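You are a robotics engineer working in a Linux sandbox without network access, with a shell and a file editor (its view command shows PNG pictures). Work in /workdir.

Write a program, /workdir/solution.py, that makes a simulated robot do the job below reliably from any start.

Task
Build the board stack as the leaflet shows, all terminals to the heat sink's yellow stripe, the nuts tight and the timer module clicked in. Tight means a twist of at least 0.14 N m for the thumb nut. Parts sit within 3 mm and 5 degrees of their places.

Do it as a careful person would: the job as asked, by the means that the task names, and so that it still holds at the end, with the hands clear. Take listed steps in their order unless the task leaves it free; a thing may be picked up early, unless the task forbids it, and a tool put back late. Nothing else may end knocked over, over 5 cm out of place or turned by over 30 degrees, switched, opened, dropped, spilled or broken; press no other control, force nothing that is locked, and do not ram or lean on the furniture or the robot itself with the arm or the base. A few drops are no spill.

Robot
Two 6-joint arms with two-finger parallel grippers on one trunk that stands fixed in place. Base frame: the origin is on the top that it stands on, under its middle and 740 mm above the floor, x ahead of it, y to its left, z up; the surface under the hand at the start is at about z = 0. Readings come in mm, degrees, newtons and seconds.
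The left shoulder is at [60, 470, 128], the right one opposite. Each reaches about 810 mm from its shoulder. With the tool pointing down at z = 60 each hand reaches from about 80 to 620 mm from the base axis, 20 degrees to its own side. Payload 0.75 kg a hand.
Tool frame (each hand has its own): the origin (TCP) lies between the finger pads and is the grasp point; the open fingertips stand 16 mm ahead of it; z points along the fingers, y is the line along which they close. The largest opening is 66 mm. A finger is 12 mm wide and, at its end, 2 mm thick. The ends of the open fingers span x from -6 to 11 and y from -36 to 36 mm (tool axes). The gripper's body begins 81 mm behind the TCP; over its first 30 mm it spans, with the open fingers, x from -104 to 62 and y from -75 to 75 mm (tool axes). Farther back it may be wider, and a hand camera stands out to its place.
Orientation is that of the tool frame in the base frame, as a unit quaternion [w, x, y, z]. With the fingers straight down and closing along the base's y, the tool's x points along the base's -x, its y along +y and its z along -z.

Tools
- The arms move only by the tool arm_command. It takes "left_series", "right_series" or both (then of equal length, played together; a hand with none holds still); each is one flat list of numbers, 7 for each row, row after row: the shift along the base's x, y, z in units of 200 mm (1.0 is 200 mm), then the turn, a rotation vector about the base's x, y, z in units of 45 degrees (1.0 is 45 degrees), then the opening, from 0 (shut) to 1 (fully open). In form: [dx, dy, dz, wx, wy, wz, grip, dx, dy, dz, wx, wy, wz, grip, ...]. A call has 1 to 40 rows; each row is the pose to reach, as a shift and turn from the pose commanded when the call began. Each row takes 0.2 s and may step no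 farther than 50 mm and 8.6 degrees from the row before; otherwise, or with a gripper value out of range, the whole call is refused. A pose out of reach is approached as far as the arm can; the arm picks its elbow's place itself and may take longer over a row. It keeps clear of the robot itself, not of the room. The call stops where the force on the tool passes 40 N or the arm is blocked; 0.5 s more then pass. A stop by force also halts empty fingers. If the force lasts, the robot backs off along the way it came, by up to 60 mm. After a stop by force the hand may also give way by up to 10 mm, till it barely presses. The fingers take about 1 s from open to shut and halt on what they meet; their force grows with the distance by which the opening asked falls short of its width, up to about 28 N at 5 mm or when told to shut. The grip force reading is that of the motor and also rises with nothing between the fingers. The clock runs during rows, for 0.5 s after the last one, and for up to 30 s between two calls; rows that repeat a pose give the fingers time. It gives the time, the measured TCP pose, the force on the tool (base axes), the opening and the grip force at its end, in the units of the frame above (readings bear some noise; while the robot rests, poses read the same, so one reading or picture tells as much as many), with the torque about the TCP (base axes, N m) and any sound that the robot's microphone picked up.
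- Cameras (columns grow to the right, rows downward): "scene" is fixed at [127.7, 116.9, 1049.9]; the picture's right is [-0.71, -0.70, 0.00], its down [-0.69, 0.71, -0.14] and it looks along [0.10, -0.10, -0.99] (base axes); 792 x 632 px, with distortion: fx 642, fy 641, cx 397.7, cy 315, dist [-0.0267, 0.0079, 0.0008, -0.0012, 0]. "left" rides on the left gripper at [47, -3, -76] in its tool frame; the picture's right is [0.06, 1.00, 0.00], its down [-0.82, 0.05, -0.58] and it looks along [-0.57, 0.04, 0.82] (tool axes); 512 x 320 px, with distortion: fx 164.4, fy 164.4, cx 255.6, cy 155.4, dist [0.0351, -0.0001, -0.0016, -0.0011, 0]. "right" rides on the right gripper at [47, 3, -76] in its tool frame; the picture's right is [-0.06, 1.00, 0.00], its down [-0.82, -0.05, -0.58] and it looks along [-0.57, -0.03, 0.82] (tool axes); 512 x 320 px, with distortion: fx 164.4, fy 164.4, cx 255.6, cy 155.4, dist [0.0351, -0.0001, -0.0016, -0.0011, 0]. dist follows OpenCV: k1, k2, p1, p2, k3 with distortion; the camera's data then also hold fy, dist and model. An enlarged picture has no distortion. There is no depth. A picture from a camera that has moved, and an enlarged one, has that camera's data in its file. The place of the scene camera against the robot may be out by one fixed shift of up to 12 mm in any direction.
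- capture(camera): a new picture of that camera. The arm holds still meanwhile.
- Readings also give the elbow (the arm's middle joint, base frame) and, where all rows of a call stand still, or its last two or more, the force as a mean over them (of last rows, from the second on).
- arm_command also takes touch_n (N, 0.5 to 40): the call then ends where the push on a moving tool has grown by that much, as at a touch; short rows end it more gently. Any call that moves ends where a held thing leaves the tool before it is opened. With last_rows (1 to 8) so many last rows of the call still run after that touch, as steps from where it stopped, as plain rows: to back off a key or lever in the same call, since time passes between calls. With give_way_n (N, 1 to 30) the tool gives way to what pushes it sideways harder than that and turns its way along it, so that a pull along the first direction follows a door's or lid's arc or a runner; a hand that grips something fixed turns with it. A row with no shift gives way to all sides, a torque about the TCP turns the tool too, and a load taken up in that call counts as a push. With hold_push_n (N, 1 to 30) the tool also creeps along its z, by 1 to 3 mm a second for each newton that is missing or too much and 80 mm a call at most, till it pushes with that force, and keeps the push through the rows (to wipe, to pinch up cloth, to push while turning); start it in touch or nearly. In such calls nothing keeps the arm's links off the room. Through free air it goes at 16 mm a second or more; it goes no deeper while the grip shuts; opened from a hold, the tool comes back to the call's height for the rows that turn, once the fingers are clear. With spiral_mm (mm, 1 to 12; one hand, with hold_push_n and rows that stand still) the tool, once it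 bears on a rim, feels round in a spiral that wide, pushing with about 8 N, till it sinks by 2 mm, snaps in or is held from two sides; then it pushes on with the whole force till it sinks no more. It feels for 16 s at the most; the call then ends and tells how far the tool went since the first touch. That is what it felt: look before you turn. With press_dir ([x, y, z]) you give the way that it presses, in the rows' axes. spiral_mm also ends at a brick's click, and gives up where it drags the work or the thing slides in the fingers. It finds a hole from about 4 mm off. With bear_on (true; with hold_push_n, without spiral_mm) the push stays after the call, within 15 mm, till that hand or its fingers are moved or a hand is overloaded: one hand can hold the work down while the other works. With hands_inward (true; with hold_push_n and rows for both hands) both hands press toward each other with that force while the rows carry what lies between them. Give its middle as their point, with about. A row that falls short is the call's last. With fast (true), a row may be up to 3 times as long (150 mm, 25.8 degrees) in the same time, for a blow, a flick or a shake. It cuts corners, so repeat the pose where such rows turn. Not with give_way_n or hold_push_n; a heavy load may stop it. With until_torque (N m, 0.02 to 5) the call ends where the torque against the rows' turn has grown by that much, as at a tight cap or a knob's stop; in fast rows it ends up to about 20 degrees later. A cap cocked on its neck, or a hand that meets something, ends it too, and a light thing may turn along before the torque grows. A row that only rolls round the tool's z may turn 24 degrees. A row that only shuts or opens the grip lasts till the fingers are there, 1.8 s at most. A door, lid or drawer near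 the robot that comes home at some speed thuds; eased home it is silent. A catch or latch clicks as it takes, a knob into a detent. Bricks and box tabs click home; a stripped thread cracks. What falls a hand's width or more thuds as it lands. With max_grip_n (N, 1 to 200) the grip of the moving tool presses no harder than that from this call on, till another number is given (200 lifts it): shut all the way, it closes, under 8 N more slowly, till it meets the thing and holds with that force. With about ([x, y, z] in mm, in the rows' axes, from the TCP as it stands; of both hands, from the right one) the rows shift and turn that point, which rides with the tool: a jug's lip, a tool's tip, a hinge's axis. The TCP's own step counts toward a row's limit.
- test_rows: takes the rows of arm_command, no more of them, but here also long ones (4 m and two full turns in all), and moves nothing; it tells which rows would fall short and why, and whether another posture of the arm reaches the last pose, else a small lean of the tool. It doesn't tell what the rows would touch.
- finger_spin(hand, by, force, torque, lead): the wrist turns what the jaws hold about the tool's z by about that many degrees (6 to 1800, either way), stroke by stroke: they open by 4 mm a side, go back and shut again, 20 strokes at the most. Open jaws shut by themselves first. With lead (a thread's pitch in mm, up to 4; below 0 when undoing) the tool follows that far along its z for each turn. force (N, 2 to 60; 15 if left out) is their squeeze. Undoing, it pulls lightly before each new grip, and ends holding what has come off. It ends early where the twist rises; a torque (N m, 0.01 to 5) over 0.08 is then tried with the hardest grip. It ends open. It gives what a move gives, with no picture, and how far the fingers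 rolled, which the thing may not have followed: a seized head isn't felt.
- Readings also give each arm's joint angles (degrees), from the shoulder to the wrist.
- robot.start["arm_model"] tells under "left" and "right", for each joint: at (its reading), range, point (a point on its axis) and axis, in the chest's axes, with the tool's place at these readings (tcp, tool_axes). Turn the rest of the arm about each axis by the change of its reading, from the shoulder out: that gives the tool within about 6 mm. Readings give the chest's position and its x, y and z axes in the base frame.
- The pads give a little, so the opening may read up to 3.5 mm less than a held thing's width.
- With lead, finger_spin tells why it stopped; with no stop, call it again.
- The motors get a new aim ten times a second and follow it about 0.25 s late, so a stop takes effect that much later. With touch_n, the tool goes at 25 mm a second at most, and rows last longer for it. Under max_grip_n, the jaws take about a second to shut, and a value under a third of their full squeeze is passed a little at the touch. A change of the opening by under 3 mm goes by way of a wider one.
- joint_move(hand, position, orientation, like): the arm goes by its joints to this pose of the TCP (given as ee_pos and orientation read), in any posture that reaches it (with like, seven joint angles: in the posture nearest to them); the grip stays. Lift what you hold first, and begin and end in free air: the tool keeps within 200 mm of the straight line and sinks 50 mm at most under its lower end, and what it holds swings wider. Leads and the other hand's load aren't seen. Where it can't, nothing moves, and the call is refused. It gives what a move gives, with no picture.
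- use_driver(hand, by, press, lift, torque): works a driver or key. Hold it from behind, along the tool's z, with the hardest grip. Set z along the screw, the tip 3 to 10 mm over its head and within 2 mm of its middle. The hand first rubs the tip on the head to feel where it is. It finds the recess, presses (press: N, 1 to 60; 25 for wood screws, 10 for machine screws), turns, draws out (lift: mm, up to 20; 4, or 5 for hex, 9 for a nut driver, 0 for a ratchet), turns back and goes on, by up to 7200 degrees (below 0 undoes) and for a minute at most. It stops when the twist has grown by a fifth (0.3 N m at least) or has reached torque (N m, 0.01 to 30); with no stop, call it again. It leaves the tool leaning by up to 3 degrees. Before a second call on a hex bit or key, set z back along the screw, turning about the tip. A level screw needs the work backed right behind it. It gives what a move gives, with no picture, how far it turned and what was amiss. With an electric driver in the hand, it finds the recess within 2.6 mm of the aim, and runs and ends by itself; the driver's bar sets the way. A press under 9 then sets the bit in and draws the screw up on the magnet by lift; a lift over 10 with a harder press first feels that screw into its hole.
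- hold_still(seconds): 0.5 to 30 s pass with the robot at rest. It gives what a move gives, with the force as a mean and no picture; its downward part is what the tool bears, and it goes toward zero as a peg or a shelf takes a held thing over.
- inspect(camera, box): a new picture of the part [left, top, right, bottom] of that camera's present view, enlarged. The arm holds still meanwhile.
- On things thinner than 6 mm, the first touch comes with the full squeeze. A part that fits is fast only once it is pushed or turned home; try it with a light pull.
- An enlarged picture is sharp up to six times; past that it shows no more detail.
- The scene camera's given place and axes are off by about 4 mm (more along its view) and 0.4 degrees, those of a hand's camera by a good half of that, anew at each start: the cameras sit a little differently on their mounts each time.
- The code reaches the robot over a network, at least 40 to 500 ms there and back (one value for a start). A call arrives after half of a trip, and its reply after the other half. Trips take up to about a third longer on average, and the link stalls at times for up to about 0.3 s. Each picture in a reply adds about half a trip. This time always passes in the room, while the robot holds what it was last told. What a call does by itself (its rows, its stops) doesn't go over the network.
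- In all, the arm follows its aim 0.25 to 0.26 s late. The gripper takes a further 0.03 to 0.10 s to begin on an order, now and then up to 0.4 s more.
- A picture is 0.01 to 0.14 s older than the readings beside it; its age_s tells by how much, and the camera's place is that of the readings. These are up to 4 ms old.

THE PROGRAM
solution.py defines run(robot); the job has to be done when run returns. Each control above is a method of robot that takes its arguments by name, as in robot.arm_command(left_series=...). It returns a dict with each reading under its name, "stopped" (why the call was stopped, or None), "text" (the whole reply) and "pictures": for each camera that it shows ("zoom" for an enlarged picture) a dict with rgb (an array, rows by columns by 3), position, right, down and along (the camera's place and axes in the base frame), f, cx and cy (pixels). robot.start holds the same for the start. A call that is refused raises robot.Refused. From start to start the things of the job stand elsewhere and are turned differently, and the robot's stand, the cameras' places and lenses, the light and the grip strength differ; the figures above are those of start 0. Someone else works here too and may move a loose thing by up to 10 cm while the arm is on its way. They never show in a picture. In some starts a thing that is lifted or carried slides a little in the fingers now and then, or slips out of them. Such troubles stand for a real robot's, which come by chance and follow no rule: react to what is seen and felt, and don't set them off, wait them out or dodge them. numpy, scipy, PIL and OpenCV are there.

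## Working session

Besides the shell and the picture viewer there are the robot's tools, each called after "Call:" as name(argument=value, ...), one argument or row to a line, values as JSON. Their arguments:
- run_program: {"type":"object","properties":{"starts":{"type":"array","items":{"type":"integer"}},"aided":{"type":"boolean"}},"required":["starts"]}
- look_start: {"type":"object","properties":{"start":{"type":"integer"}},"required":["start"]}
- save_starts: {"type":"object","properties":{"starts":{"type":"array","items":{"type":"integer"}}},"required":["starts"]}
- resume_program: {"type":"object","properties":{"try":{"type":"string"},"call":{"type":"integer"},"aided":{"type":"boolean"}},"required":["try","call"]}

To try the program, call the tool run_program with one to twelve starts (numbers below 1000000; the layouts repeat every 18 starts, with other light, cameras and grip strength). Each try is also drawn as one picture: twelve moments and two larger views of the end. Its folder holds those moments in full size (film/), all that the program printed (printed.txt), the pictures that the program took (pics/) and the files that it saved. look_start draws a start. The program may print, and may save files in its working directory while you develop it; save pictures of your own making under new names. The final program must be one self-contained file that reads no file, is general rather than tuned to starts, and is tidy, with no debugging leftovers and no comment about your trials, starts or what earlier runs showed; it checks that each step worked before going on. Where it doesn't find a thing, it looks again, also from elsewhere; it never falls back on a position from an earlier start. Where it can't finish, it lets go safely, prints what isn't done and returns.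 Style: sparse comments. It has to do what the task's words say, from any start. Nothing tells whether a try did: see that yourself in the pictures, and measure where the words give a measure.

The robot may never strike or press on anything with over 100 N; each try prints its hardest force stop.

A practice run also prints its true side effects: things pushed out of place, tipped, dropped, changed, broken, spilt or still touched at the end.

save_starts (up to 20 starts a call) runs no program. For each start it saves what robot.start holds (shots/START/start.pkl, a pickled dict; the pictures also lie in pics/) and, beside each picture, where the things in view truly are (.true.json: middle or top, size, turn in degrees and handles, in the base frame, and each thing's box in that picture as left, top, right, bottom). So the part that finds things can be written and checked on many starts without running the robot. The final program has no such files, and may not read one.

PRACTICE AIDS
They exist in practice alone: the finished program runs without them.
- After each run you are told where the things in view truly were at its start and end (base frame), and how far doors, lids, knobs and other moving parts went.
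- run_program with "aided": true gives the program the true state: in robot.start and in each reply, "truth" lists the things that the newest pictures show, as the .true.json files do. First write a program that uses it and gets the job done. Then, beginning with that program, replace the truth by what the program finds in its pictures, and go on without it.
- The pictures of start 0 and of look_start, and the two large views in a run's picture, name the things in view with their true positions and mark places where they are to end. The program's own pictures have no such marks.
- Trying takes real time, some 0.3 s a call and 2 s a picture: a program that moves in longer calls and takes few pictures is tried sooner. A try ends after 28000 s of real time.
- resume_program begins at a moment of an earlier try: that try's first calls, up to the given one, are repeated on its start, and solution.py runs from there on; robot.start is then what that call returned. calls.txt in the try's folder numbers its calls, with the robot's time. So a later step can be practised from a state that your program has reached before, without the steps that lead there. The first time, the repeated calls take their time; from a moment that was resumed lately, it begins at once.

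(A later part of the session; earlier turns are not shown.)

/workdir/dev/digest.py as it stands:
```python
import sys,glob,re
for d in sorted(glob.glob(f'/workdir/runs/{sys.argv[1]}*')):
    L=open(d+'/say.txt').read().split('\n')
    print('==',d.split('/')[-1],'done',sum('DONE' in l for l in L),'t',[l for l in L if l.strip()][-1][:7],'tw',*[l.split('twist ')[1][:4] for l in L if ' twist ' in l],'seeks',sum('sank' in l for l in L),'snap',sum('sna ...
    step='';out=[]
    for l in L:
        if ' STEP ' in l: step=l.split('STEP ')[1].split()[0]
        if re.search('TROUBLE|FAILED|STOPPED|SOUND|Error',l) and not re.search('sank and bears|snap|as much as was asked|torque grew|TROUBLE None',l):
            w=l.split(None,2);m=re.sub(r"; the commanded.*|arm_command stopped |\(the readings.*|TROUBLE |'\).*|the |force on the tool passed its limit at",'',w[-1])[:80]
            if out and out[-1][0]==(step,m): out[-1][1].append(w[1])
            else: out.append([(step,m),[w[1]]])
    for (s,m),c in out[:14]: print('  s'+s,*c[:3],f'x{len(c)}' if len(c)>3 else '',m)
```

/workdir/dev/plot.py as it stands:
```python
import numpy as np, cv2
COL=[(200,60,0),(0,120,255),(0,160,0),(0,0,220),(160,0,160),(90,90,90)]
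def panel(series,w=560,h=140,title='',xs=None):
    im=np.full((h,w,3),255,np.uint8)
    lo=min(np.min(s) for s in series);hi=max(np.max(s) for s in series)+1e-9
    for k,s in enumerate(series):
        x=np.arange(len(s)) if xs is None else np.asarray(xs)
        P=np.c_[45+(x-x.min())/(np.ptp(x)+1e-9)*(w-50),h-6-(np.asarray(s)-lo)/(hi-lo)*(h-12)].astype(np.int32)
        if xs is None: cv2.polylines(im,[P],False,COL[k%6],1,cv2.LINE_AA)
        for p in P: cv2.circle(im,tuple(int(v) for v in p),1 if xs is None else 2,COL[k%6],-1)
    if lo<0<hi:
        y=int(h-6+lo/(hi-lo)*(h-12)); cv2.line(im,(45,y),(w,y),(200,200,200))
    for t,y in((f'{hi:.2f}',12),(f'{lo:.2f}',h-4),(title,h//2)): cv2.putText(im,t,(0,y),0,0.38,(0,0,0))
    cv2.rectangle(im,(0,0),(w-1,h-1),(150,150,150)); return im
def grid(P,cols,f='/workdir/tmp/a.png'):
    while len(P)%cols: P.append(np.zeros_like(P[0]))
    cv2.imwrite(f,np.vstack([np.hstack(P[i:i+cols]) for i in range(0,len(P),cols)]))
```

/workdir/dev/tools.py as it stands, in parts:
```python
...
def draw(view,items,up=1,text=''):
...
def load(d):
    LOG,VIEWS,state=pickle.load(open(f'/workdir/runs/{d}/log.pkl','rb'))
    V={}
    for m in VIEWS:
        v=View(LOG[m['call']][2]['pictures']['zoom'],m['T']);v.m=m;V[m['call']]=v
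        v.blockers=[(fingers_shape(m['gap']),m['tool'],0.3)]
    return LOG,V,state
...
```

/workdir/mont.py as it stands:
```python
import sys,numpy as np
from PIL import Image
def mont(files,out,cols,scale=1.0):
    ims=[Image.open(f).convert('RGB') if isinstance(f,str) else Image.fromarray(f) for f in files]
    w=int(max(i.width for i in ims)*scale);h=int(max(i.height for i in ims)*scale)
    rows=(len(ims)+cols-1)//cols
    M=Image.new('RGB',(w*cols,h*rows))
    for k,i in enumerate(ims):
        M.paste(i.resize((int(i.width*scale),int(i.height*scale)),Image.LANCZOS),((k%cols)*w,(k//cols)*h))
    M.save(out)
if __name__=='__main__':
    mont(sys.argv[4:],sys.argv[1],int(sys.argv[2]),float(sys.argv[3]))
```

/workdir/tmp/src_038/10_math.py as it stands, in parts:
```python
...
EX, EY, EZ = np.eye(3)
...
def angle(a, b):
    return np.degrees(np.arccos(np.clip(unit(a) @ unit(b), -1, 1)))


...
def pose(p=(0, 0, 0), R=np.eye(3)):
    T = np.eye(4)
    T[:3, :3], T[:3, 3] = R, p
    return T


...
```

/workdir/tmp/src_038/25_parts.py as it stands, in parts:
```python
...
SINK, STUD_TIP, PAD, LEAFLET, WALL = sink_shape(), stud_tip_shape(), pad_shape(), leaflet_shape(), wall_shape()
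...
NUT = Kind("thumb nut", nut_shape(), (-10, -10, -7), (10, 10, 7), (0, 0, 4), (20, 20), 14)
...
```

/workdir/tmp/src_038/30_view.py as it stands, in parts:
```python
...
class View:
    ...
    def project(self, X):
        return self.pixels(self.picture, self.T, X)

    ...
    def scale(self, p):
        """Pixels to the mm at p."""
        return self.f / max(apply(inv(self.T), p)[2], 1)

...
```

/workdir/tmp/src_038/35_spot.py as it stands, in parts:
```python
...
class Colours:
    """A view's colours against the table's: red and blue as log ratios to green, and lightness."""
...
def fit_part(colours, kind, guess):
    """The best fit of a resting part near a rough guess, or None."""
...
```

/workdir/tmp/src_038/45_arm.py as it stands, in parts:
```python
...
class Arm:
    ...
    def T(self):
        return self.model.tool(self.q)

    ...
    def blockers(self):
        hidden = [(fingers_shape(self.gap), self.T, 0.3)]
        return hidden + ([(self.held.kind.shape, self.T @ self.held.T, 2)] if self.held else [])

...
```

Call:
run_program(
  starts=[106,112,113,114,115,116,117,118,119,120,121,122],
  aided=true,
)

```text
start 106: the program ran to its end; ended at 1486 s after 757 calls; force stops 0; side effects: none; picture: runs/039_start106/film.png
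truly, at the start (base frame, mm): stacking board middle [430.0, 363.0, 9.0], turned -53.0 degrees; stacking board middle [266.0, 388.0, 17.0], turned -28.0 degrees; stacking board middle [84.0, 235.0, 9.0], turned 73.0 degrees; spacer middle [107.0, -33.0, 12.0], turned -49.0 degrees; spacer middle [373.0, 56.0, 12.0], turned -12.0 degrees; spacer middle [374.0, -190.0, 12.0], turned -69.0 degrees; spacer middle [35.0, -102.0, 12.0], turned -24.0 degrees; spacer middle [254.0, 186.0, 12.0], turned -121.0 degrees; spacer middle [160.0, 48.0, 12.0], turned -105.0 degrees; spacer middle [332.0, -336.0, 12.0], turned -3.0 degrees; spacer middle [63.0, -195.0, 12.0], turned -24.0 degrees; thumb nut middle [223.0, -72.0, 7.0], turned -11.0 degrees; thumb nut middle [311.0, -302.0, 13.0], turned 108.0 degrees; thumb nut middle [285.0, -146.0, 13.0], turned -34.0 degrees; thumb nut middle [149.0, 1.0, 7.0], turned -4.0 degrees; timer module middle [144.0, -114.0, 14.0], turned -62.0 degrees
truly, at the end (base frame, mm): stacking board middle [258.0, 40.0, 41.0], turned -90.0 degrees; stacking board middle [259.0, 39.0, 67.0], turned -90.0 degrees; stacking board middle [258.0, 39.0, 94.0], turned -90.0 degrees; spacer middle [237.0, 102.0, 73.0], turned -28.0 degrees; spacer middle [280.0, -24.0, 46.0], turned -53.0 degrees; spacer middle [236.0, -23.0, 73.0], turned -58.0 degrees; spacer middle [280.0, 102.0, 46.0], turned -122.0 degrees; spacer middle [237.0, 102.0, 46.0], turned -103.0 degrees; spacer middle [236.0, -24.0, 46.0], turned 44.0 degrees; thumb nut middle [280.0, 102.0, 94.0], turned -20.0 degrees; thumb nut middle [236.0, 102.0, 94.0], turned -68.0 degrees; thumb nut middle [280.0, -24.0, 94.0], turned 77.0 degrees; thumb nut middle [193.0, 34.0, 9.0],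 turned -125.0 degrees; timer module middle [144.0, -114.0, 14.0], turned -62.0 degrees; board rest middle [268.0, 300.0, 7.0], turned -90.0 degrees; peg plate middle [261.0, -210.0, 7.0], turned -90.0 degrees
FAILED Trouble('the thumb nut cannot be reached') 2

start 112: the program ran to its end; ended at 1214 s after 634 calls; force stops 0; side effects: none; picture: runs/039_start112/film.png
truly, at the start (base frame, mm): stacking board middle [276.0, 308.0, 17.0], turned -104.0 degrees; stacking board middle [4.0, 173.0, 20.0], turned 59.0 degrees; stacking board middle [130.0, 248.0, 23.0], turned -86.0 degrees; spacer middle [54.0, -125.0, 12.0], turned 175.0 degrees; spacer middle [195.0, -370.0, 12.0], turned -148.0 degrees; spacer middle [135.0, -195.0, 12.0], turned 28.0 degrees; spacer middle [291.0, -52.0, 12.0], turned 27.0 degrees; spacer middle [74.0, -70.0, 12.0], turned 6.0 degrees; spacer middle [94.0, 5.0, 12.0], turned 41.0 degrees; spacer middle [134.0, 67.0, 12.0], turned 42.0 degrees; thumb nut middle [199.0, 163.0, 7.0], turned -164.0 degrees; thumb nut middle [93.0, -123.0, 7.0], turned 53.0 degrees; thumb nut middle [228.0, -249.0, 13.0], turned -133.0 degrees; thumb nut middle [432.0, -245.0, 7.0], turned 105.0 degrees; timer module middle [67.0, -334.0, 14.0], turned -111.0 degrees; leaflet middle [454.0, 27.0, 133.0], turned -95.0 degrees
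truly, at the end (base frame, mm): stacking board middle [208.0, -10.0, 41.0], turned -90.0 degrees; stacking board middle [208.0, -11.0, 67.0], turned -91.0 degrees; stacking board middle [208.0, -10.0, 94.0], turned -90.0 degrees; spacer middle [186.0, -73.0, 46.0], turned 158.0 degrees; spacer middle [187.0, 52.0, 73.0], turned -103.0 degrees; spacer middle [186.0, -74.0, 73.0], turned 44.0 degrees; spacer middle [229.0, -73.0, 73.0], turned 38.0 degrees; spacer middle [230.0, -73.0, 46.0], turned -11.0 degrees; spacer middle [187.0, 52.0, 46.0], turned -20.0 degrees; thumb nut middle [231.0, 52.0, 94.0], turned -64.0 degrees; thumb nut middle [230.0, -74.0, 94.0], turned 62.0 degrees; thumb nut middle [186.0, -73.0, 94.0], turned -13.0 degrees; thumb nut middle [187.0, 53.0, 94.0], turned 171.0 degrees; timer module middle [219.0, -10.0, 102.0], turned -90.0 degrees; notebook middle [468.0, 470.0, 7.0], turned -96.0 degrees; peg plate middle [240.0, -225.0, 7.0], turned -89.0 degrees

start 113: the program ran to its end; ended at 1081 s after 600 calls; force stops 0; side effects: none; picture: runs/039_start113/film.png
truly, at the start (base frame, mm): stacking board middle [382.0, 298.0, 19.0], turned 4.0 degrees; stacking board middle [82.0, 279.0, 18.0], turned 174.0 degrees; stacking board middle [252.0, 265.0, 23.0], turned -104.0 degrees; spacer middle [147.0, -358.0, 12.0], turned -112.0 degrees; spacer middle [269.0, -103.0, 6.0], turned 1.0 degrees; spacer middle [413.0, -72.0, 12.0], turned -35.0 degrees; spacer middle [113.0, -142.0, 12.0], turned -137.0 degrees; spacer middle [393.0, 11.0, 12.0], turned -5.0 degrees; spacer middle [402.0, 163.0, 12.0], turned 164.0 degrees; spacer middle [420.0, 109.0, 12.0], turned 104.0 degrees; spacer middle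 [272.0, -175.0, 18.0], turned -130.0 degrees; thumb nut middle [462.0, -224.0, 7.0], turned 121.0 degrees; thumb nut middle [198.0, -164.0, 7.0], turned 109.0 degrees; thumb nut middle [180.0, -241.0, 7.0], turned -38.0 degrees; thumb nut middle [187.0, -89.0, 7.0], turned -28.0 degrees; timer module middle [341.0, -340.0, 14.0], turned 118.0 degrees
truly, at the end (base frame, mm): stacking board middle [308.0, 39.0, 41.0], turned -90.0 degrees; stacking board middle [307.0, 39.0, 67.0], turned -90.0 degrees; stacking board middle [308.0, 40.0, 94.0], turned -90.0 degrees; spacer middle [329.0, -23.0, 46.0], turned 114.0 degrees; spacer middle [286.0, 102.0, 73.0], turned -172.0 degrees; spacer middle [286.0, -23.0, 73.0], turned -18.0 degrees; spacer middle [329.0, -23.0, 73.0], turned -164.0 degrees; spacer middle [329.0, 103.0, 73.0], turned -2.0 degrees; spacer middle [330.0, 103.0, 46.0], turned 150.0 degrees; spacer middle [285.0, 102.0, 46.0], turned 106.0 degrees; spacer middle [286.0, -24.0, 46.0], turned -116.0 degrees; thumb nut middle [286.0, 102.0, 94.0], turned -68.0 degrees; thumb nut middle [286.0, -24.0, 94.0], turned -155.0 degrees; thumb nut middle [330.0, -24.0, 94.0], turned 58.0 degrees; thumb nut middle [330.0, 102.0, 94.0], turned -46.0 degrees; timer module middle [320.0, 40.0, 102.0], turned -90.0 degrees

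start 114: the program ran to its end; ended at 1298 s after 676 calls; force stops 0; side effects: none; picture: runs/039_start114/film.png
truly, at the start (base frame, mm): stacking board middle [404.0, 259.0, 19.0], turned -122.0 degrees; stacking board middle [239.0, 334.0, 18.0], turned 64.0 degrees; stacking board middle [314.0, 487.0, 18.0], turned 135.0 degrees; spacer middle [272.0, -15.0, 12.0], turned -68.0 degrees; spacer middle [418.0, -253.0, 18.0], turned 178.0 degrees; spacer middle [456.0, 18.0, 12.0], turned -1.0 degrees; spacer middle [309.0, -173.0, 18.0], turned 156.0 degrees; spacer middle [533.0, -134.0, 12.0], turned 151.0 degrees; spacer middle [207.0, -153.0, 12.0], turned 141.0 degrees; spacer middle [211.0, 91.0, 12.0], turned 62.0 degrees; spacer middle [180.0, -111.0, 12.0], turned 111.0 degrees; thumb nut middle [211.0, -274.0, 7.0], turned -37.0 degrees; thumb nut middle [255.0, -233.0, 7.0], turned 64.0 degrees; thumb nut middle [459.0, 55.0, 7.0], turned -155.0 degrees; thumb nut middle [463.0, -299.0, 7.0], turned -178.0 degrees; timer module middle [399.0, -292.0, 14.0], turned -105.0 degrees
truly, at the end (base frame, mm): stacking board middle [358.0, 90.0, 41.0], turned -90.0 degrees; stacking board middle [359.0, 90.0, 67.0], turned -90.0 degrees; stacking board middle [358.0, 90.0, 94.0], turned -90.0 degrees; spacer middle [337.0, 154.0, 46.0], turned -38.0 degrees; spacer middle [381.0, 27.0, 46.0], turned -156.0 degrees; spacer middle [337.0, 154.0, 73.0], turned -2.0 degrees; spacer middle [336.0, 28.0, 46.0], turned -169.0 degrees; spacer middle [337.0, 28.0, 73.0], turned 172.0 degrees; spacer middle [381.0, 27.0, 73.0], turned 169.0 degrees; thumb nut middle [337.0, 28.0, 94.0], turned 100.0 degrees; thumb nut middle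 [381.0, 28.0, 94.0], turned -166.0 degrees; thumb nut middle [381.0, 154.0, 94.0], turned 180.0 degrees; thumb nut middle [337.0, 154.0, 94.0], turned 19.0 degrees; timer module middle [370.0, 91.0, 102.0], turned -90.0 degrees; board rest middle [346.0, 385.0, 7.0], turned -110.0 degrees; peg plate middle [361.0, -160.0, 7.0], turned -90.0 degrees

start 115: the program ran to its end; ended at 1222 s after 687 calls; force stops 0; side effects: none; picture: runs/039_start115/film.png
truly, at the start (base frame, mm): stacking board middle [286.0, 247.0, 23.0], turned 131.0 degrees; stacking board middle [124.0, 197.0, 17.0], turned 97.0 degrees; stacking board middle [368.0, 88.0, 9.0], turned -90.0 degrees; spacer middle [367.0, -216.0, 12.0], turned -14.0 degrees; spacer middle [223.0, -198.0, 18.0], turned -151.0 degrees; spacer middle [192.0, -237.0, 18.0], turned -99.0 degrees; spacer middle [124.0, -24.0, 12.0], turned 149.0 degrees; spacer middle [362.0, -75.0, 12.0], turned -66.0 degrees; spacer middle [15.0, -273.0, 12.0], turned -108.0 degrees; spacer middle [446.0, -258.0, 12.0], turned -46.0 degrees; spacer middle [87.0, -98.0, 12.0], turned 66.0 degrees; thumb nut middle [359.0, -131.0, 7.0], turned -52.0 degrees; thumb nut middle [250.0, -118.0, 13.0], turned -147.0 degrees; thumb nut middle [165.0, -75.0, 7.0], turned 155.0 degrees; thumb nut middle [56.0, -49.0, 7.0], turned -98.0 degrees; timer module middle [367.0, -261.0, 14.0], turned 135.0 degrees
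truly, at the end (base frame, mm): stacking board middle [258.0, 39.0, 41.0], turned -90.0 degrees; stacking board middle [257.0, 40.0, 67.0], turned -90.0 degrees; stacking board middle [257.0, 39.0, 94.0], turned -90.0 degrees; spacer middle [279.0, -23.0, 46.0], turned -4.0 degrees; spacer middle [235.0, -24.0, 46.0], turned -126.0 degrees; spacer middle [279.0, 102.0, 73.0], turned 37.0 degrees; spacer middle [235.0, 102.0, 73.0], turned -45.0 degrees; spacer middle [279.0, -24.0, 73.0], turned -152.0 degrees; spacer middle [235.0, -23.0, 73.0], turned 8.0 degrees; spacer middle [236.0, 102.0, 46.0], turned 97.0 degrees; thumb nut middle [279.0, -23.0, 94.0], turned 61.0 degrees; thumb nut middle [235.0, -23.0, 94.0], turned -104.0 degrees; thumb nut middle [235.0, 103.0, 94.0], turned 123.0 degrees; thumb nut middle [279.0, 103.0, 94.0], turned 25.0 degrees; timer module middle [269.0, 40.0, 102.0], turned -90.0 degrees; board rest middle [261.0, 280.0, 7.0], turned -99.0 degrees

start 116: the program ran to its end; ended at 1267 s after 644 calls; force stops 0; side effects: none; picture: runs/039_start116/film.png
truly, at the start (base frame, mm): stacking board middle [430.0, 252.0, 16.0], turned 30.0 degrees; stacking board middle [155.0, 310.0, 21.0], turned 109.0 degrees; stacking board middle [263.0, 260.0, 23.0], turned -92.0 degrees; spacer middle [452.0, -55.0, 12.0], turned -155.0 degrees; spacer middle [229.0, 50.0, 12.0], turned -25.0 degrees; spacer middle [249.0, -385.0, 18.0], turned -38.0 degrees; spacer middle [92.0, -107.0, 12.0], turned -175.0 degrees; spacer middle [319.0, -403.0, 18.0], turned -135.0 degrees; spacer middle [197.0, -19.0, 12.0], turned 111.0 degrees; spacer middle [213.0, -213.0, 12.0], turned -65.0 degrees; spacer middle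 [428.0, -24.0, 12.0], turned -158.0 degrees; thumb nut middle [184.0, -76.0, 7.0], turned 106.0 degrees; thumb nut middle [432.0, -99.0, 7.0], turned 95.0 degrees; thumb nut middle [281.0, -183.0, 7.0], turned -16.0 degrees; timer module middle [205.0, -440.0, 14.0], turned 127.0 degrees; heat sink middle [308.0, -60.0, 49.0], turned -90.0 degrees
truly, at the end (base frame, mm): stacking board middle [307.0, -61.0, 41.0], turned -90.0 degrees; stacking board middle [308.0, -61.0, 67.0], turned -90.0 degrees; stacking board middle [307.0, -61.0, 94.0], turned -90.0 degrees; spacer middle [329.0, -123.0, 73.0], turned -158.0 degrees; spacer middle [329.0, 2.0, 46.0], turned -39.0 degrees; spacer middle [329.0, 2.0, 73.0], turned -11.0 degrees; spacer middle [285.0, 2.0, 73.0], turned 146.0 degrees; spacer middle [285.0, -123.0, 46.0], turned -122.0 degrees; spacer middle [285.0, 2.0, 46.0], turned 139.0 degrees; spacer middle [329.0, -123.0, 46.0], turned -57.0 degrees; spacer middle [285.0, -123.0, 73.0], turned -158.0 degrees; thumb nut middle [330.0, 2.0, 94.0], turned -156.0 degrees; thumb nut middle [285.0, -124.0, 94.0], turned -147.0 degrees; thumb nut middle [286.0, 2.0, 94.0], turned 98.0 degrees; thumb nut middle [329.0, -124.0, 94.0], turned 109.0 degrees; timer module middle [319.0, -60.0, 102.0], turned -91.0 degrees

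start 117: the program ran to its end; ended at 1135 s after 623 calls; force stops 0; side effects: none; picture: runs/039_start117/film.png
truly, at the start (base frame, mm): stacking board middle [447.0, 313.0, 16.0], turned -100.0 degrees; stacking board middle [124.0, 309.0, 17.0], turned -177.0 degrees; stacking board middle [277.0, 288.0, 23.0], turned 77.0 degrees; spacer middle [385.0, 103.0, 6.0], turned -180.0 degrees; spacer middle [218.0, 17.0, 12.0], turned -160.0 degrees; spacer middle [487.0, -327.0, 12.0], turned -136.0 degrees; spacer middle [469.0, -140.0, 12.0], turned 30.0 degrees; spacer middle [175.0, -227.0, 12.0], turned 30.0 degrees; spacer middle [239.0, -34.0, 12.0], turned -100.0 degrees; spacer middle [477.0, -32.0, 12.0], turned 90.0 degrees; spacer middle [399.0, -135.0, 12.0], turned 161.0 degrees; thumb nut middle [231.0, -388.0, 7.0], turned -118.0 degrees; thumb nut middle [497.0, -95.0, 7.0], turned -135.0 degrees; thumb nut middle [430.0, 5.0, 7.0], turned -150.0 degrees; thumb nut middle [172.0, -181.0, 7.0], turned -13.0 degrees; timer module middle [169.0, 25.0, 14.0], turned 175.0 degrees
truly, at the end (base frame, mm): stacking board middle [358.0, -10.0, 41.0], turned -90.0 degrees; stacking board middle [359.0, -8.0, 67.0], turned -90.0 degrees; stacking board middle [358.0, -9.0, 94.0], turned -90.0 degrees; spacer middle [337.0, 54.0, 46.0], turned 52.0 degrees; spacer middle [381.0, -72.0, 46.0], turned -105.0 degrees; spacer middle [381.0, -72.0, 73.0], turned 40.0 degrees; spacer middle [337.0, -72.0, 46.0], turned 17.0 degrees; spacer middle [337.0, -72.0, 73.0], turned 105.0 degrees; spacer middle [337.0, 54.0, 73.0], turned 178.0 degrees; thumb nut middle [337.0, 54.0, 94.0], turned 44.0 degrees; thumb nut middle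 [337.0, -72.0, 94.0], turned -168.0 degrees; thumb nut middle [381.0, 54.0, 94.0], turned -154.0 degrees; thumb nut middle [381.0, -72.0, 94.0], turned 70.0 degrees; timer module middle [370.0, -9.0, 102.0], turned -90.0 degrees; board rest middle [284.0, 279.0, 7.0], turned -102.0 degrees; peg plate middle [361.0, -260.0, 7.0], turned -90.0 degrees

start 118: the program ran to its end; ended at 1316 s after 645 calls; force stops 0; side effects: none; picture: runs/039_start118/film.png
truly, at the start (base frame, mm): stacking board middle [397.0, 383.0, 19.0], turned 29.0 degrees; stacking board middle [124.0, 262.0, 17.0], turned -149.0 degrees; stacking board middle [299.0, 289.0, 23.0], turned -73.0 degrees; spacer middle [263.0, -254.0, 12.0], turned -91.0 degrees; spacer middle [263.0, -53.0, 12.0], turned -69.0 degrees; spacer middle [476.0, -313.0, 12.0], turned 74.0 degrees; spacer middle [116.0, -116.0, 12.0], turned 128.0 degrees; spacer middle [379.0, 114.0, 12.0], turned -26.0 degrees; spacer middle [386.0, 170.0, 12.0], turned 59.0 degrees; spacer middle [268.0, -393.0, 12.0], turned 149.0 degrees; spacer middle [108.0, -291.0, 12.0], turned -67.0 degrees; thumb nut middle [182.0, -129.0, 7.0], turned 86.0 degrees; thumb nut middle [453.0, -48.0, 7.0], turned -118.0 degrees; thumb nut middle [163.0, -290.0, 7.0], turned -125.0 degrees; thumb nut middle [484.0, -429.0, 7.0], turned -37.0 degrees; timer module middle [157.0, -12.0, 14.0], turned 128.0 degrees
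truly, at the end (base frame, mm): stacking board middle [359.0, -10.0, 41.0], turned -90.0 degrees; stacking board middle [359.0, -10.0, 67.0], turned -90.0 degrees; stacking board middle [358.0, -9.0, 94.0], turned -90.0 degrees; spacer middle [380.0, -72.0, 73.0], turned -77.0 degrees; spacer middle [381.0, -72.0, 46.0], turned -69.0 degrees; spacer middle [337.0, -72.0, 46.0], turned 105.0 degrees; spacer middle [337.0, 53.0, 46.0], turned -23.0 degrees; spacer middle [381.0, 53.0, 46.0], turned 23.0 degrees; spacer middle [336.0, 53.0, 73.0], turned 99.0 degrees; spacer middle [337.0, -72.0, 73.0], turned -80.0 degrees; thumb nut middle [381.0, 54.0, 94.0], turned -129.0 degrees; thumb nut middle [337.0, -72.0, 94.0], turned -155.0 degrees; thumb nut middle [381.0, -72.0, 94.0], turned -31.0 degrees; thumb nut middle [337.0, 54.0, 94.0], turned 159.0 degrees; timer module middle [370.0, -9.0, 102.0], turned -90.0 degrees; board rest middle [299.0, 289.0, 7.0], turned -73.0 degrees

start 119: the program ran to its end; ended at 1435 s after 719 calls; force stops 0; side effects: none; picture: runs/039_start119/film.png
truly, at the start (base frame, mm): stacking board middle [471.0, 370.0, 9.0], turned 165.0 degrees; stacking board middle [183.0, 230.0, 18.0], turned -22.0 degrees; stacking board middle [410.0, 183.0, 9.0], turned 17.0 degrees; spacer middle [460.0, 11.0, 12.0], turned -92.0 degrees; spacer middle [520.0, -298.0, 12.0], turned 71.0 degrees; spacer middle [487.0, -304.0, 12.0], turned -170.0 degrees; spacer middle [188.0, -217.0, 12.0], turned 152.0 degrees; spacer middle [467.0, -87.0, 12.0], turned -160.0 degrees; spacer middle [495.0, -117.0, 12.0], turned -160.0 degrees; spacer middle [163.0, -339.0, 12.0], turned -32.0 degrees; spacer middle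 [463.0, -231.0, 12.0], turned 133.0 degrees; thumb nut middle [261.0, -225.0, 7.0], turned 14.0 degrees; thumb nut middle [477.0, -24.0, 7.0], turned -164.0 degrees; thumb nut middle [192.0, -284.0, 7.0], turned -34.0 degrees; thumb nut middle [183.0, -149.0, 7.0], turned -90.0 degrees; timer module middle [427.0, -45.0, 14.0], turned -125.0 degrees
truly, at the end (base frame, mm): stacking board middle [358.0, -9.0, 41.0], turned -90.0 degrees; stacking board middle [358.0, -10.0, 67.0], turned -90.0 degrees; stacking board middle [359.0, -10.0, 94.0], turned -90.0 degrees; spacer middle [381.0, 54.0, 73.0], turned -84.0 degrees; spacer middle [337.0, -72.0, 46.0], turned 105.0 degrees; spacer middle [380.0, 54.0, 46.0], turned -169.0 degrees; spacer middle [336.0, 54.0, 73.0], turned 178.0 degrees; spacer middle [336.0, 54.0, 46.0], turned 122.0 degrees; spacer middle [337.0, -72.0, 73.0], turned 163.0 degrees; thumb nut middle [381.0, 54.0, 94.0], turned 77.0 degrees; thumb nut middle [337.0, -72.0, 94.0], turned -44.0 degrees; thumb nut middle [337.0, 54.0, 94.0], turned 125.0 degrees; timer module middle [371.0, -10.0, 102.0], turned -91.0 degrees; board rest middle [353.0, 278.0, 7.0], turned -89.0 degrees; peg plate middle [361.0, -260.0, 7.0], turned -90.0 degrees; notebook middle [597.0, 504.0, 7.0], turned -95.0 degrees

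start 120: the program ran to its end; ended at 1064 s after 612 calls; force stops 0; side effects: none; picture: runs/039_start120/film.png
truly, at the start (base frame, mm): stacking board middle [298.0, 345.0, 19.0], turned -106.0 degrees; stacking board middle [6.0, 241.0, 16.0], turned 151.0 degrees; stacking board middle [206.0, 274.0, 23.0], turned -93.0 degrees; spacer middle [382.0, -45.0, 12.0], turned -132.0 degrees; spacer middle [352.0, 137.0, 12.0], turned -53.0 degrees; spacer middle [126.0, 30.0, 12.0], turned -12.0 degrees; spacer middle [146.0, -240.0, 12.0], turned 52.0 degrees; spacer middle [387.0, 30.0, 12.0], turned -103.0 degrees; spacer middle [278.0, -201.0, 18.0], turned -143.0 degrees; spacer middle [324.0, -237.0, 18.0], turned 3.0 degrees; spacer middle [376.0, -182.0, 12.0], turned -132.0 degrees; thumb nut middle [151.0, -171.0, 7.0], turned 40.0 degrees; thumb nut middle [12.0, -148.0, 7.0], turned 146.0 degrees; thumb nut middle [72.0, -299.0, 7.0], turned 177.0 degrees; thumb nut middle [286.0, -439.0, 7.0], turned 57.0 degrees; timer module middle [375.0, -224.0, 14.0], turned -103.0 degrees
truly, at the end (base frame, mm): stacking board middle [257.0, -11.0, 41.0], turned -91.0 degrees; stacking board middle [257.0, -11.0, 67.0], turned -90.0 degrees; stacking board middle [257.0, -10.0, 94.0], turned -90.0 degrees; spacer middle [279.0, -74.0, 73.0], turned -118.0 degrees; spacer middle [279.0, 52.0, 46.0], turned -71.0 degrees; spacer middle [235.0, 53.0, 46.0], turned 2.0 degrees; spacer middle [235.0, -73.0, 73.0], turned -119.0 degrees; spacer middle [235.0, -74.0, 46.0], turned -129.0 degrees; spacer middle [236.0, 52.0, 73.0], turned 33.0 degrees; spacer middle [280.0, -73.0, 46.0], turned -117.0 degrees; thumb nut middle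 [280.0, 52.0, 94.0], turned 178.0 degrees; thumb nut middle [236.0, 53.0, 94.0], turned -170.0 degrees; thumb nut middle [279.0, -74.0, 94.0], turned -106.0 degrees; thumb nut middle [235.0, -73.0, 94.0], turned 2.0 degrees; timer module middle [269.0, -10.0, 102.0], turned -91.0 degrees; peg plate middle [261.0, -260.0, 7.0], turned -90.0 degrees

start 121: the program ran to its end; ended at 1208 s after 690 calls; force stops 0; side effects: none; picture: runs/039_start121/film.png
truly, at the start (base frame, mm): stacking board middle [266.0, 337.0, 23.0], turned -4.0 degrees; stacking board middle [48.0, 310.0, 23.0], turned -70.0 degrees; stacking board middle [150.0, 285.0, 23.0], turned -83.0 degrees; spacer middle [227.0, -128.0, 6.0], turned 6.0 degrees; spacer middle [224.0, -300.0, 18.0], turned 75.0 degrees; spacer middle [382.0, -158.0, 12.0], turned 29.0 degrees; spacer middle [282.0, -204.0, 18.0], turned 88.0 degrees; spacer middle [285.0, 148.0, 12.0], turned 168.0 degrees; spacer middle [164.0, -114.0, 12.0], turned 71.0 degrees; spacer middle [371.0, -369.0, 12.0], turned -81.0 degrees; spacer middle [394.0, 19.0, 12.0], turned -134.0 degrees; thumb nut middle [74.0, -356.0, 7.0], turned -133.0 degrees; thumb nut middle [139.0, -78.0, 7.0], turned -84.0 degrees; thumb nut middle [59.0, -138.0, 7.0], turned -94.0 degrees; thumb nut middle [353.0, -7.0, 7.0], turned -93.0 degrees; timer module middle [444.0, -367.0, 14.0], turned 11.0 degrees
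truly, at the end (base frame, mm): stacking board middle [258.0, -11.0, 41.0], turned -90.0 degrees; stacking board middle [258.0, -10.0, 67.0], turned -90.0 degrees; stacking board middle [257.0, -10.0, 94.0], turned -90.0 degrees; spacer middle [235.0, -73.0, 46.0], turned 37.0 degrees; spacer middle [279.0, -73.0, 73.0], turned 90.0 degrees; spacer middle [235.0, 52.0, 46.0], turned 57.0 degrees; spacer middle [279.0, -74.0, 46.0], turned 102.0 degrees; spacer middle [235.0, 53.0, 73.0], turned 86.0 degrees; spacer middle [235.0, -73.0, 73.0], turned -145.0 degrees; thumb nut middle [279.0, -74.0, 94.0], turned -49.0 degrees; thumb nut middle [280.0, 52.0, 94.0], turned -92.0 degrees; thumb nut middle [236.0, 53.0, 94.0], turned 3.0 degrees; thumb nut middle [235.0, -73.0, 94.0], turned -124.0 degrees; timer module middle [269.0, -10.0, 102.0], turned -90.0 degrees; peg plate middle [260.0, -260.0, 7.0], turned -90.0 degrees; notebook middle [518.0, 470.0, 7.0], turned -96.0 degrees

start 122: the program ran to its end; ended at 1030 s after 564 calls; force stops 0; side effects: none; picture: runs/039_start122/film.png
truly, at the start (base frame, mm): stacking board middle [331.0, 346.0, 21.0], turned -31.0 degrees; stacking board middle [30.0, 287.0, 18.0], turned -32.0 degrees; stacking board middle [195.0, 320.0, 23.0], turned -94.0 degrees; spacer middle [298.0, -74.0, 18.0], turned 72.0 degrees; spacer middle [108.0, -60.0, 12.0], turned 157.0 degrees; spacer middle [80.0, 28.0, 12.0], turned 142.0 degrees; spacer middle [377.0, -85.0, 12.0], turned 146.0 degrees; spacer middle [397.0, -135.0, 12.0], turned -158.0 degrees; spacer middle [138.0, -249.0, 12.0], turned 55.0 degrees; spacer middle [253.0, -126.0, 18.0], turned 61.0 degrees; spacer middle [328.0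, -111.0, 18.0], turned 48.0 degrees; thumb nut middle [260.0, 224.0, 7.0], turned -52.0 degrees; thumb nut middle [160.0, -307.0, 7.0], turned 149.0 degrees; thumb nut middle [107.0, -156.0, 7.0], turned 70.0 degrees; thumb nut middle [380.0, 1.0, 7.0], turned -21.0 degrees; timer module middle [164.0, 93.0, 14.0], turned -176.0 degrees
truly, at the end (base frame, mm): stacking board middle [258.0, 89.0, 41.0], turned -91.0 degrees; stacking board middle [257.0, 89.0, 67.0], turned -91.0 degrees; stacking board middle [258.0, 89.0, 94.0], turned -91.0 degrees; spacer middle [280.0, 152.0, 73.0], turned 85.0 degrees; spacer middle [236.0, 153.0, 46.0], turned 171.0 degrees; spacer middle [235.0, 26.0, 73.0], turned 168.0 degrees; spacer middle [279.0, 26.0, 46.0], turned -113.0 degrees; spacer middle [236.0, 152.0, 73.0], turned 76.0 degrees; spacer middle [236.0, 27.0, 46.0], turned 63.0 degrees; thumb nut middle [281.0, 152.0, 94.0], turned 44.0 degrees; thumb nut middle [279.0, 26.0, 94.0], turned -99.0 degrees; thumb nut middle [235.0, 27.0, 94.0], turned 157.0 degrees; thumb nut middle [237.0, 153.0, 94.0], turned -88.0 degrees; timer module middle [270.0, 89.0, 102.0], turned -91.0 degrees; board rest middle [195.0, 320.0, 7.0], turned -94.0 degrees; magnifying glass middle [548.0, -400.0, 9.0], turned -65.0 degrees
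```

```bash
cd /workdir && python3 dev/digest.py 039 | cut -c1-260; grep -n -E "STEP 14" -A60 runs/039_start106/say.txt | grep -vE "settle|glide|  move" | sed -E 's/ +/ /g' | cut -c1-190 | head -42
```

```text
== 039_start106 done 14 t 1486.2  tw 0.26 0.20 0.20 seeks 3 snap 0
  s10 c273  STOPPED in row 23 (left hand): held thing left tool
  s10 c273  Slip('blue board has fallen
  s11 c317  STOPPED in row 9 (left hand): held thing left tool
  s11 c317  Slip('thumb nut has fallen
  s11 c331  Mistake('thumb nut has moved
  s14 c587 c594 c669  Mistake('thumb nut has moved
  s14 c672 c675 c753 x4 Trouble('thumb nut cannot be reached
  s14 c755  FAILED Trouble('thumb nut cannot be reached
== 039_start112 done 16 t 1213.8  tw 0.25 0.23 0.23 0.20 seeks 1 snap 1
  s0 c38  Mistake('tan board was not where it was expected
== 039_start113 done 16 t 1081.3  tw 0.25 0.26 0.26 0.26 seeks 1 snap 1
== 039_start114 done 16 t 1297.5  tw 0.25 0.23 0.23 0.25 seeks 3 snap 1
  s6 c176  Mistake('spacer was not where it was expected
== 039_start115 done 16 t 1222.2  tw 0.21 0.24 0.21 0.20 seeks 5 snap 1
  s7 c203  STOPPED short ["row 4 (row 4: arm would meet robot's body; short by 8.0 mm and 0
  s7 c203  Trouble('arm was stopped on its way
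  s9 c274  Mistake('spacer was not where it was expected
== 039_start116 done 16 t 1266.6  tw 0.24 0.26 0.24 0.26 seeks 8 snap 1
  s3 c108  Mistake('spacer was not where it was expected
== 039_start117 done 16 t 1135.4  tw 0.25 0.25 0.25 0.24 seeks 2 snap 1
== 039_start118 done 16 t 1315.9  tw 0.24 0.25 0.27 0.25 seeks 5 snap 1
  s0 c36  Mistake('tan board was not where it was expected
== 039_start119 done 16 t 1434.5  tw 0.25 0.30 0.26 0.25 seeks 4 snap 1
  s1 c58  Mistake('spacer was not where it was expected
  s3 c121  Mistake('spacer was not where it was expected
== 039_start120 done 16 t 1063.9  tw 0.25 0.25 0.24 0.25 seeks 2 snap 1
  s4 c125  Mistake('spacer was not where it was expected
== 039_start121 done 16 t 1208.2  tw 0.17 0.18 0.20 0.18 seeks 1 snap 1
  s6 c178  Mistake('spacer was not where it was expected
  s9 c254  Mistake('spacer was not where it was expected
== 039_start122 done 16 t 1029.9  tw 0.24 0.26 0.25 0.25 seeks 1 snap 1
631:1070.7 c571 STEP 14 thumb nut (63, -22, 93.60000000000001)
633-1074.0 c573 SCENE
634-1074.0 c573 saw tim[ 139. -118.] thu[186. 28.]
635-1074.0 c573 plan thumb nut [186. 28. 9.] left 12.71 stopover leans 17 35 [ 87. -85. 22.]
636-1081.7 c575 grip 66.00 -> 65.30 0.00
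638-1081.7 c576 saw thu[186. 28.]
639-1081.7 c576 fit_part thumb nut 0.73 77 [188.5 29.6 5.1] yaw -179.8 tilt 24.9 TRUTH thumb nut [193.0, 34.0, 9.0] yaw -125.0 tilt 168
640-1081.7 c576 examined [188.5 29.6 5.1] yaw -179.8 tilt 24.9 0.39/46 TRUTH thumb nut [193.0, 34.0, 9.0] yaw -125.0 tilt 168
641-1081.7 c576 plan thumb nut [189. 30. 5.] right 2.89 leans 24 0 [232. -26. 109.]
643-1095.4 c579 grip 66.00 -> 65.60 0.20
645-1095.4 c580 saw thu[189. 30.]
646-1095.4 c580 fit_part thumb nut 0.84 73 [186.8 29.3 4.2] yaw -0.0 tilt 0.5 TRUTH thumb nut [193.0, 34.0, 9.0] yaw -125.0 tilt 168
647-1095.4 c580 examined [186.8 29.3 4.2] yaw -0.0 tilt 0.5 0.59/61 TRUTH thumb nut [193.0, 34.0, 9.0] yaw -125.0 tilt 168
648-1095.4 c580 plan thumb nut [187. 29. 4.] left 7.30 leans 0 0 [231. -25. 109.]
651-1102.8 c583 saw thu[187. 29.]
652-1102.8 c583 fit_part thumb nut 0.86 75 [189. 30. 5.1] yaw -170.0 tilt 24.6 TRUTH thumb nut [193.0, 34.0, 9.0] yaw -125.0 tilt 168
653-1102.8 c583 examined [189. 30. 5.1] yaw -170.0 tilt 24.6 0.67/70 TRUTH thumb nut [193.0, 34.0, 9.0] yaw -125.0 tilt 168
654-1102.8 c583 plan thumb nut [189. 30. 5.] left 5.05 leans 24 0 [231. -25. 109.]
655-1109.1 c584 grip 34.00 -> 33.50 0.10
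658-1113.5 c587 saw thu[189. 30.]
659-1113.5 c587 fit_part thumb nut 0.78 76 [186.4 29. 9.5] yaw -164.5 tilt 49.6 TRUTH thumb nut [193.0, 34.0, 9.0] yaw -125.0 tilt 168
660-1113.5 c587 examined [186.4 29. 9.5] yaw -164.5 tilt 49.6 0.70/72 TRUTH thumb nut [193.0, 34.0, 9.0] yaw -125.0 tilt 168
661-1113.5 c587 TROUBLE Mistake('the thumb nut has moved') 
662-1113.5 c587 plan thumb nut [186. 29. 10.] right 12.67 stopover leans 17 35 [ 87. -85. 22.]
665-1124.5 c590 saw thu[186. 29.]
666-1124.5 c590 fit_part thumb nut 0.67 70 [188.9 27.9 5.4] yaw 179.6 tilt 25.1 TRUTH thumb nut [193.0, 34.0, 9.0] yaw -125.0 tilt 168
667-1124.5 c590 examined [188.9 27.9 5.4] yaw 179.6 tilt 25.1 0.40/47 TRUTH thumb nut [193.0, 34.0, 9.0] yaw -125.0 tilt 168
668-1124.5 c590 plan thumb nut [189. 28. 5.] right 2.45 leans 25 0 [232. -26. 109.]
669-1130.8 c591 grip 34.00 -> 33.60 0.00
672-1135.0 c594 saw thu[189. 28.]
673-1135.0 c594 fit_part thumb nut 0.71 95 [186.5 29.5 7.8] yaw 180.0 tilt 179.6 TRUTH thumb nut [193.0, 34.0, 9.0] yaw -125.0 tilt 168
674-1135.0 c594 examined [186.5 29.5 7.8] yaw 180.0 tilt 179.6 0.69/72 TRUTH thumb nut [193.0, 34.0, 9.0] yaw -125.0 tilt 168
675-1135.0 c594 TROUBLE Mistake('the thumb nut has moved') 
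677-1145.3 c596 SCENE
678-1145.3 c596 saw tim[ 139. -118.] thu[187. 30.]
679-1152.9 c598 grip 66.00 -> 65.60 0.10
681-1152.9 c599 saw tim[ 137. -120.] thu[187. 30.]
683-1154.9 c601 saw tim[ 138. -119.]
685-1157.0 c603 saw
687-1159.5 c605 saw thu[187. 30.]
689-1161.6 c607 saw
691-1171.6 c610 grip 66.00 -> 65.40 0.10
```

```bash
cd /workdir && grep -E "^ *[0-9.]+ c(6[6-7][0-9]|75[0-9]) " runs/039_start106/say.txt | grep -vE "settle|glide|  move|saw|grip" | sed -E 's/ +/ /g; s/TRUTH.*//' | cut -c1-150 | head -20; cat > tmp/v9.py <<'EOF'
import sys,time,json
sys.path.insert(0,'dev')
from tools import *
LOG,V,st=load('039_start106'); ims=[]
for c in (576,580,583,587,590,594):
    v=V[c]; v.blockers.append((SINK,st['sink'],0.5)); col=Colours(v,v.m['table'])
    t=time.time(); f=fit_part(col,NUT,pose((186,29,9)))
    txt=f'{c} '+(f'{f.share:.2f}/{f.count} {f.T[:3,3].round()} t{angle(f.T[:3,2],EZ):.0f}' if f else 'none')
    print(txt,round(time.time()-t,1))
    im=draw(v,[(NUT.shape,f.T)] if f else [],2); u,w=(v.project(np.array((186,29,9.)))*2).astype(int); r=int(44*v.scale(np.array((186,29,9.))))
    ims.append(cv2.resize(np.pad(im,((r,r),(r,r),(0,0)))[w:w+2*r,u:u+2*r],(250,250)))
cv2.imwrite('tmp/a.png',np.hstack(ims)[:,:,::-1])
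EOF
python3 tmp/v9.py
```

```text
1261.3 c663 SCENE
1261.3 c663 plan thumb nut [187. 30. 8.] left 25.51 stopover leans 45 45 [ 87. -83. 16.]
1289.9 c665 fit_part thumb nut 0.73 68 [182.6 31.4 9.9] yaw 142.6 tilt 49.9 
1289.9 c665 examined [182.6 31.4 9.9] yaw 142.6 tilt 49.9 0.53/69 
1289.9 c665 plan thumb nut [183. 31. 10.] left 12.46 leans 49 0 [231. -25. 109.]
1301.0 c669 fit_part thumb nut 0.71 95 [183.1 31.8 10.8] yaw 152.5 tilt 150.1 
1301.0 c669 examined [183.1 31.8 10.8] yaw 152.5 tilt 150.1 0.71/72 
1301.0 c669 TROUBLE Mistake('the thumb nut has moved') 
1311.9 c672 TROUBLE Trouble('the thumb nut cannot be reached') 
1323.5 c675 TROUBLE Trouble('the thumb nut cannot be reached') 
1448.9 c753 TROUBLE Trouble('the thumb nut cannot be reached') 
1460.4 c754 TROUBLE Trouble('the thumb nut cannot be reached') 
1472.0 c755 FAILED Trouble('the thumb nut cannot be reached')
1472.0 c755 TROUBLE None 
576 0.70/74 [189.  30.   5.] t25 3.1
580 0.84/73 [187.  29.   4.] t1 0.1
583 0.86/75 [189.  30.   5.] t25 3.1
587 0.76/75 [186.  29.  10.] t50 1.5
590 0.67/71 [189.  28.   5.] t25 3.0
594 0.71/95 [187.  30.   8.] t180 3.5
```

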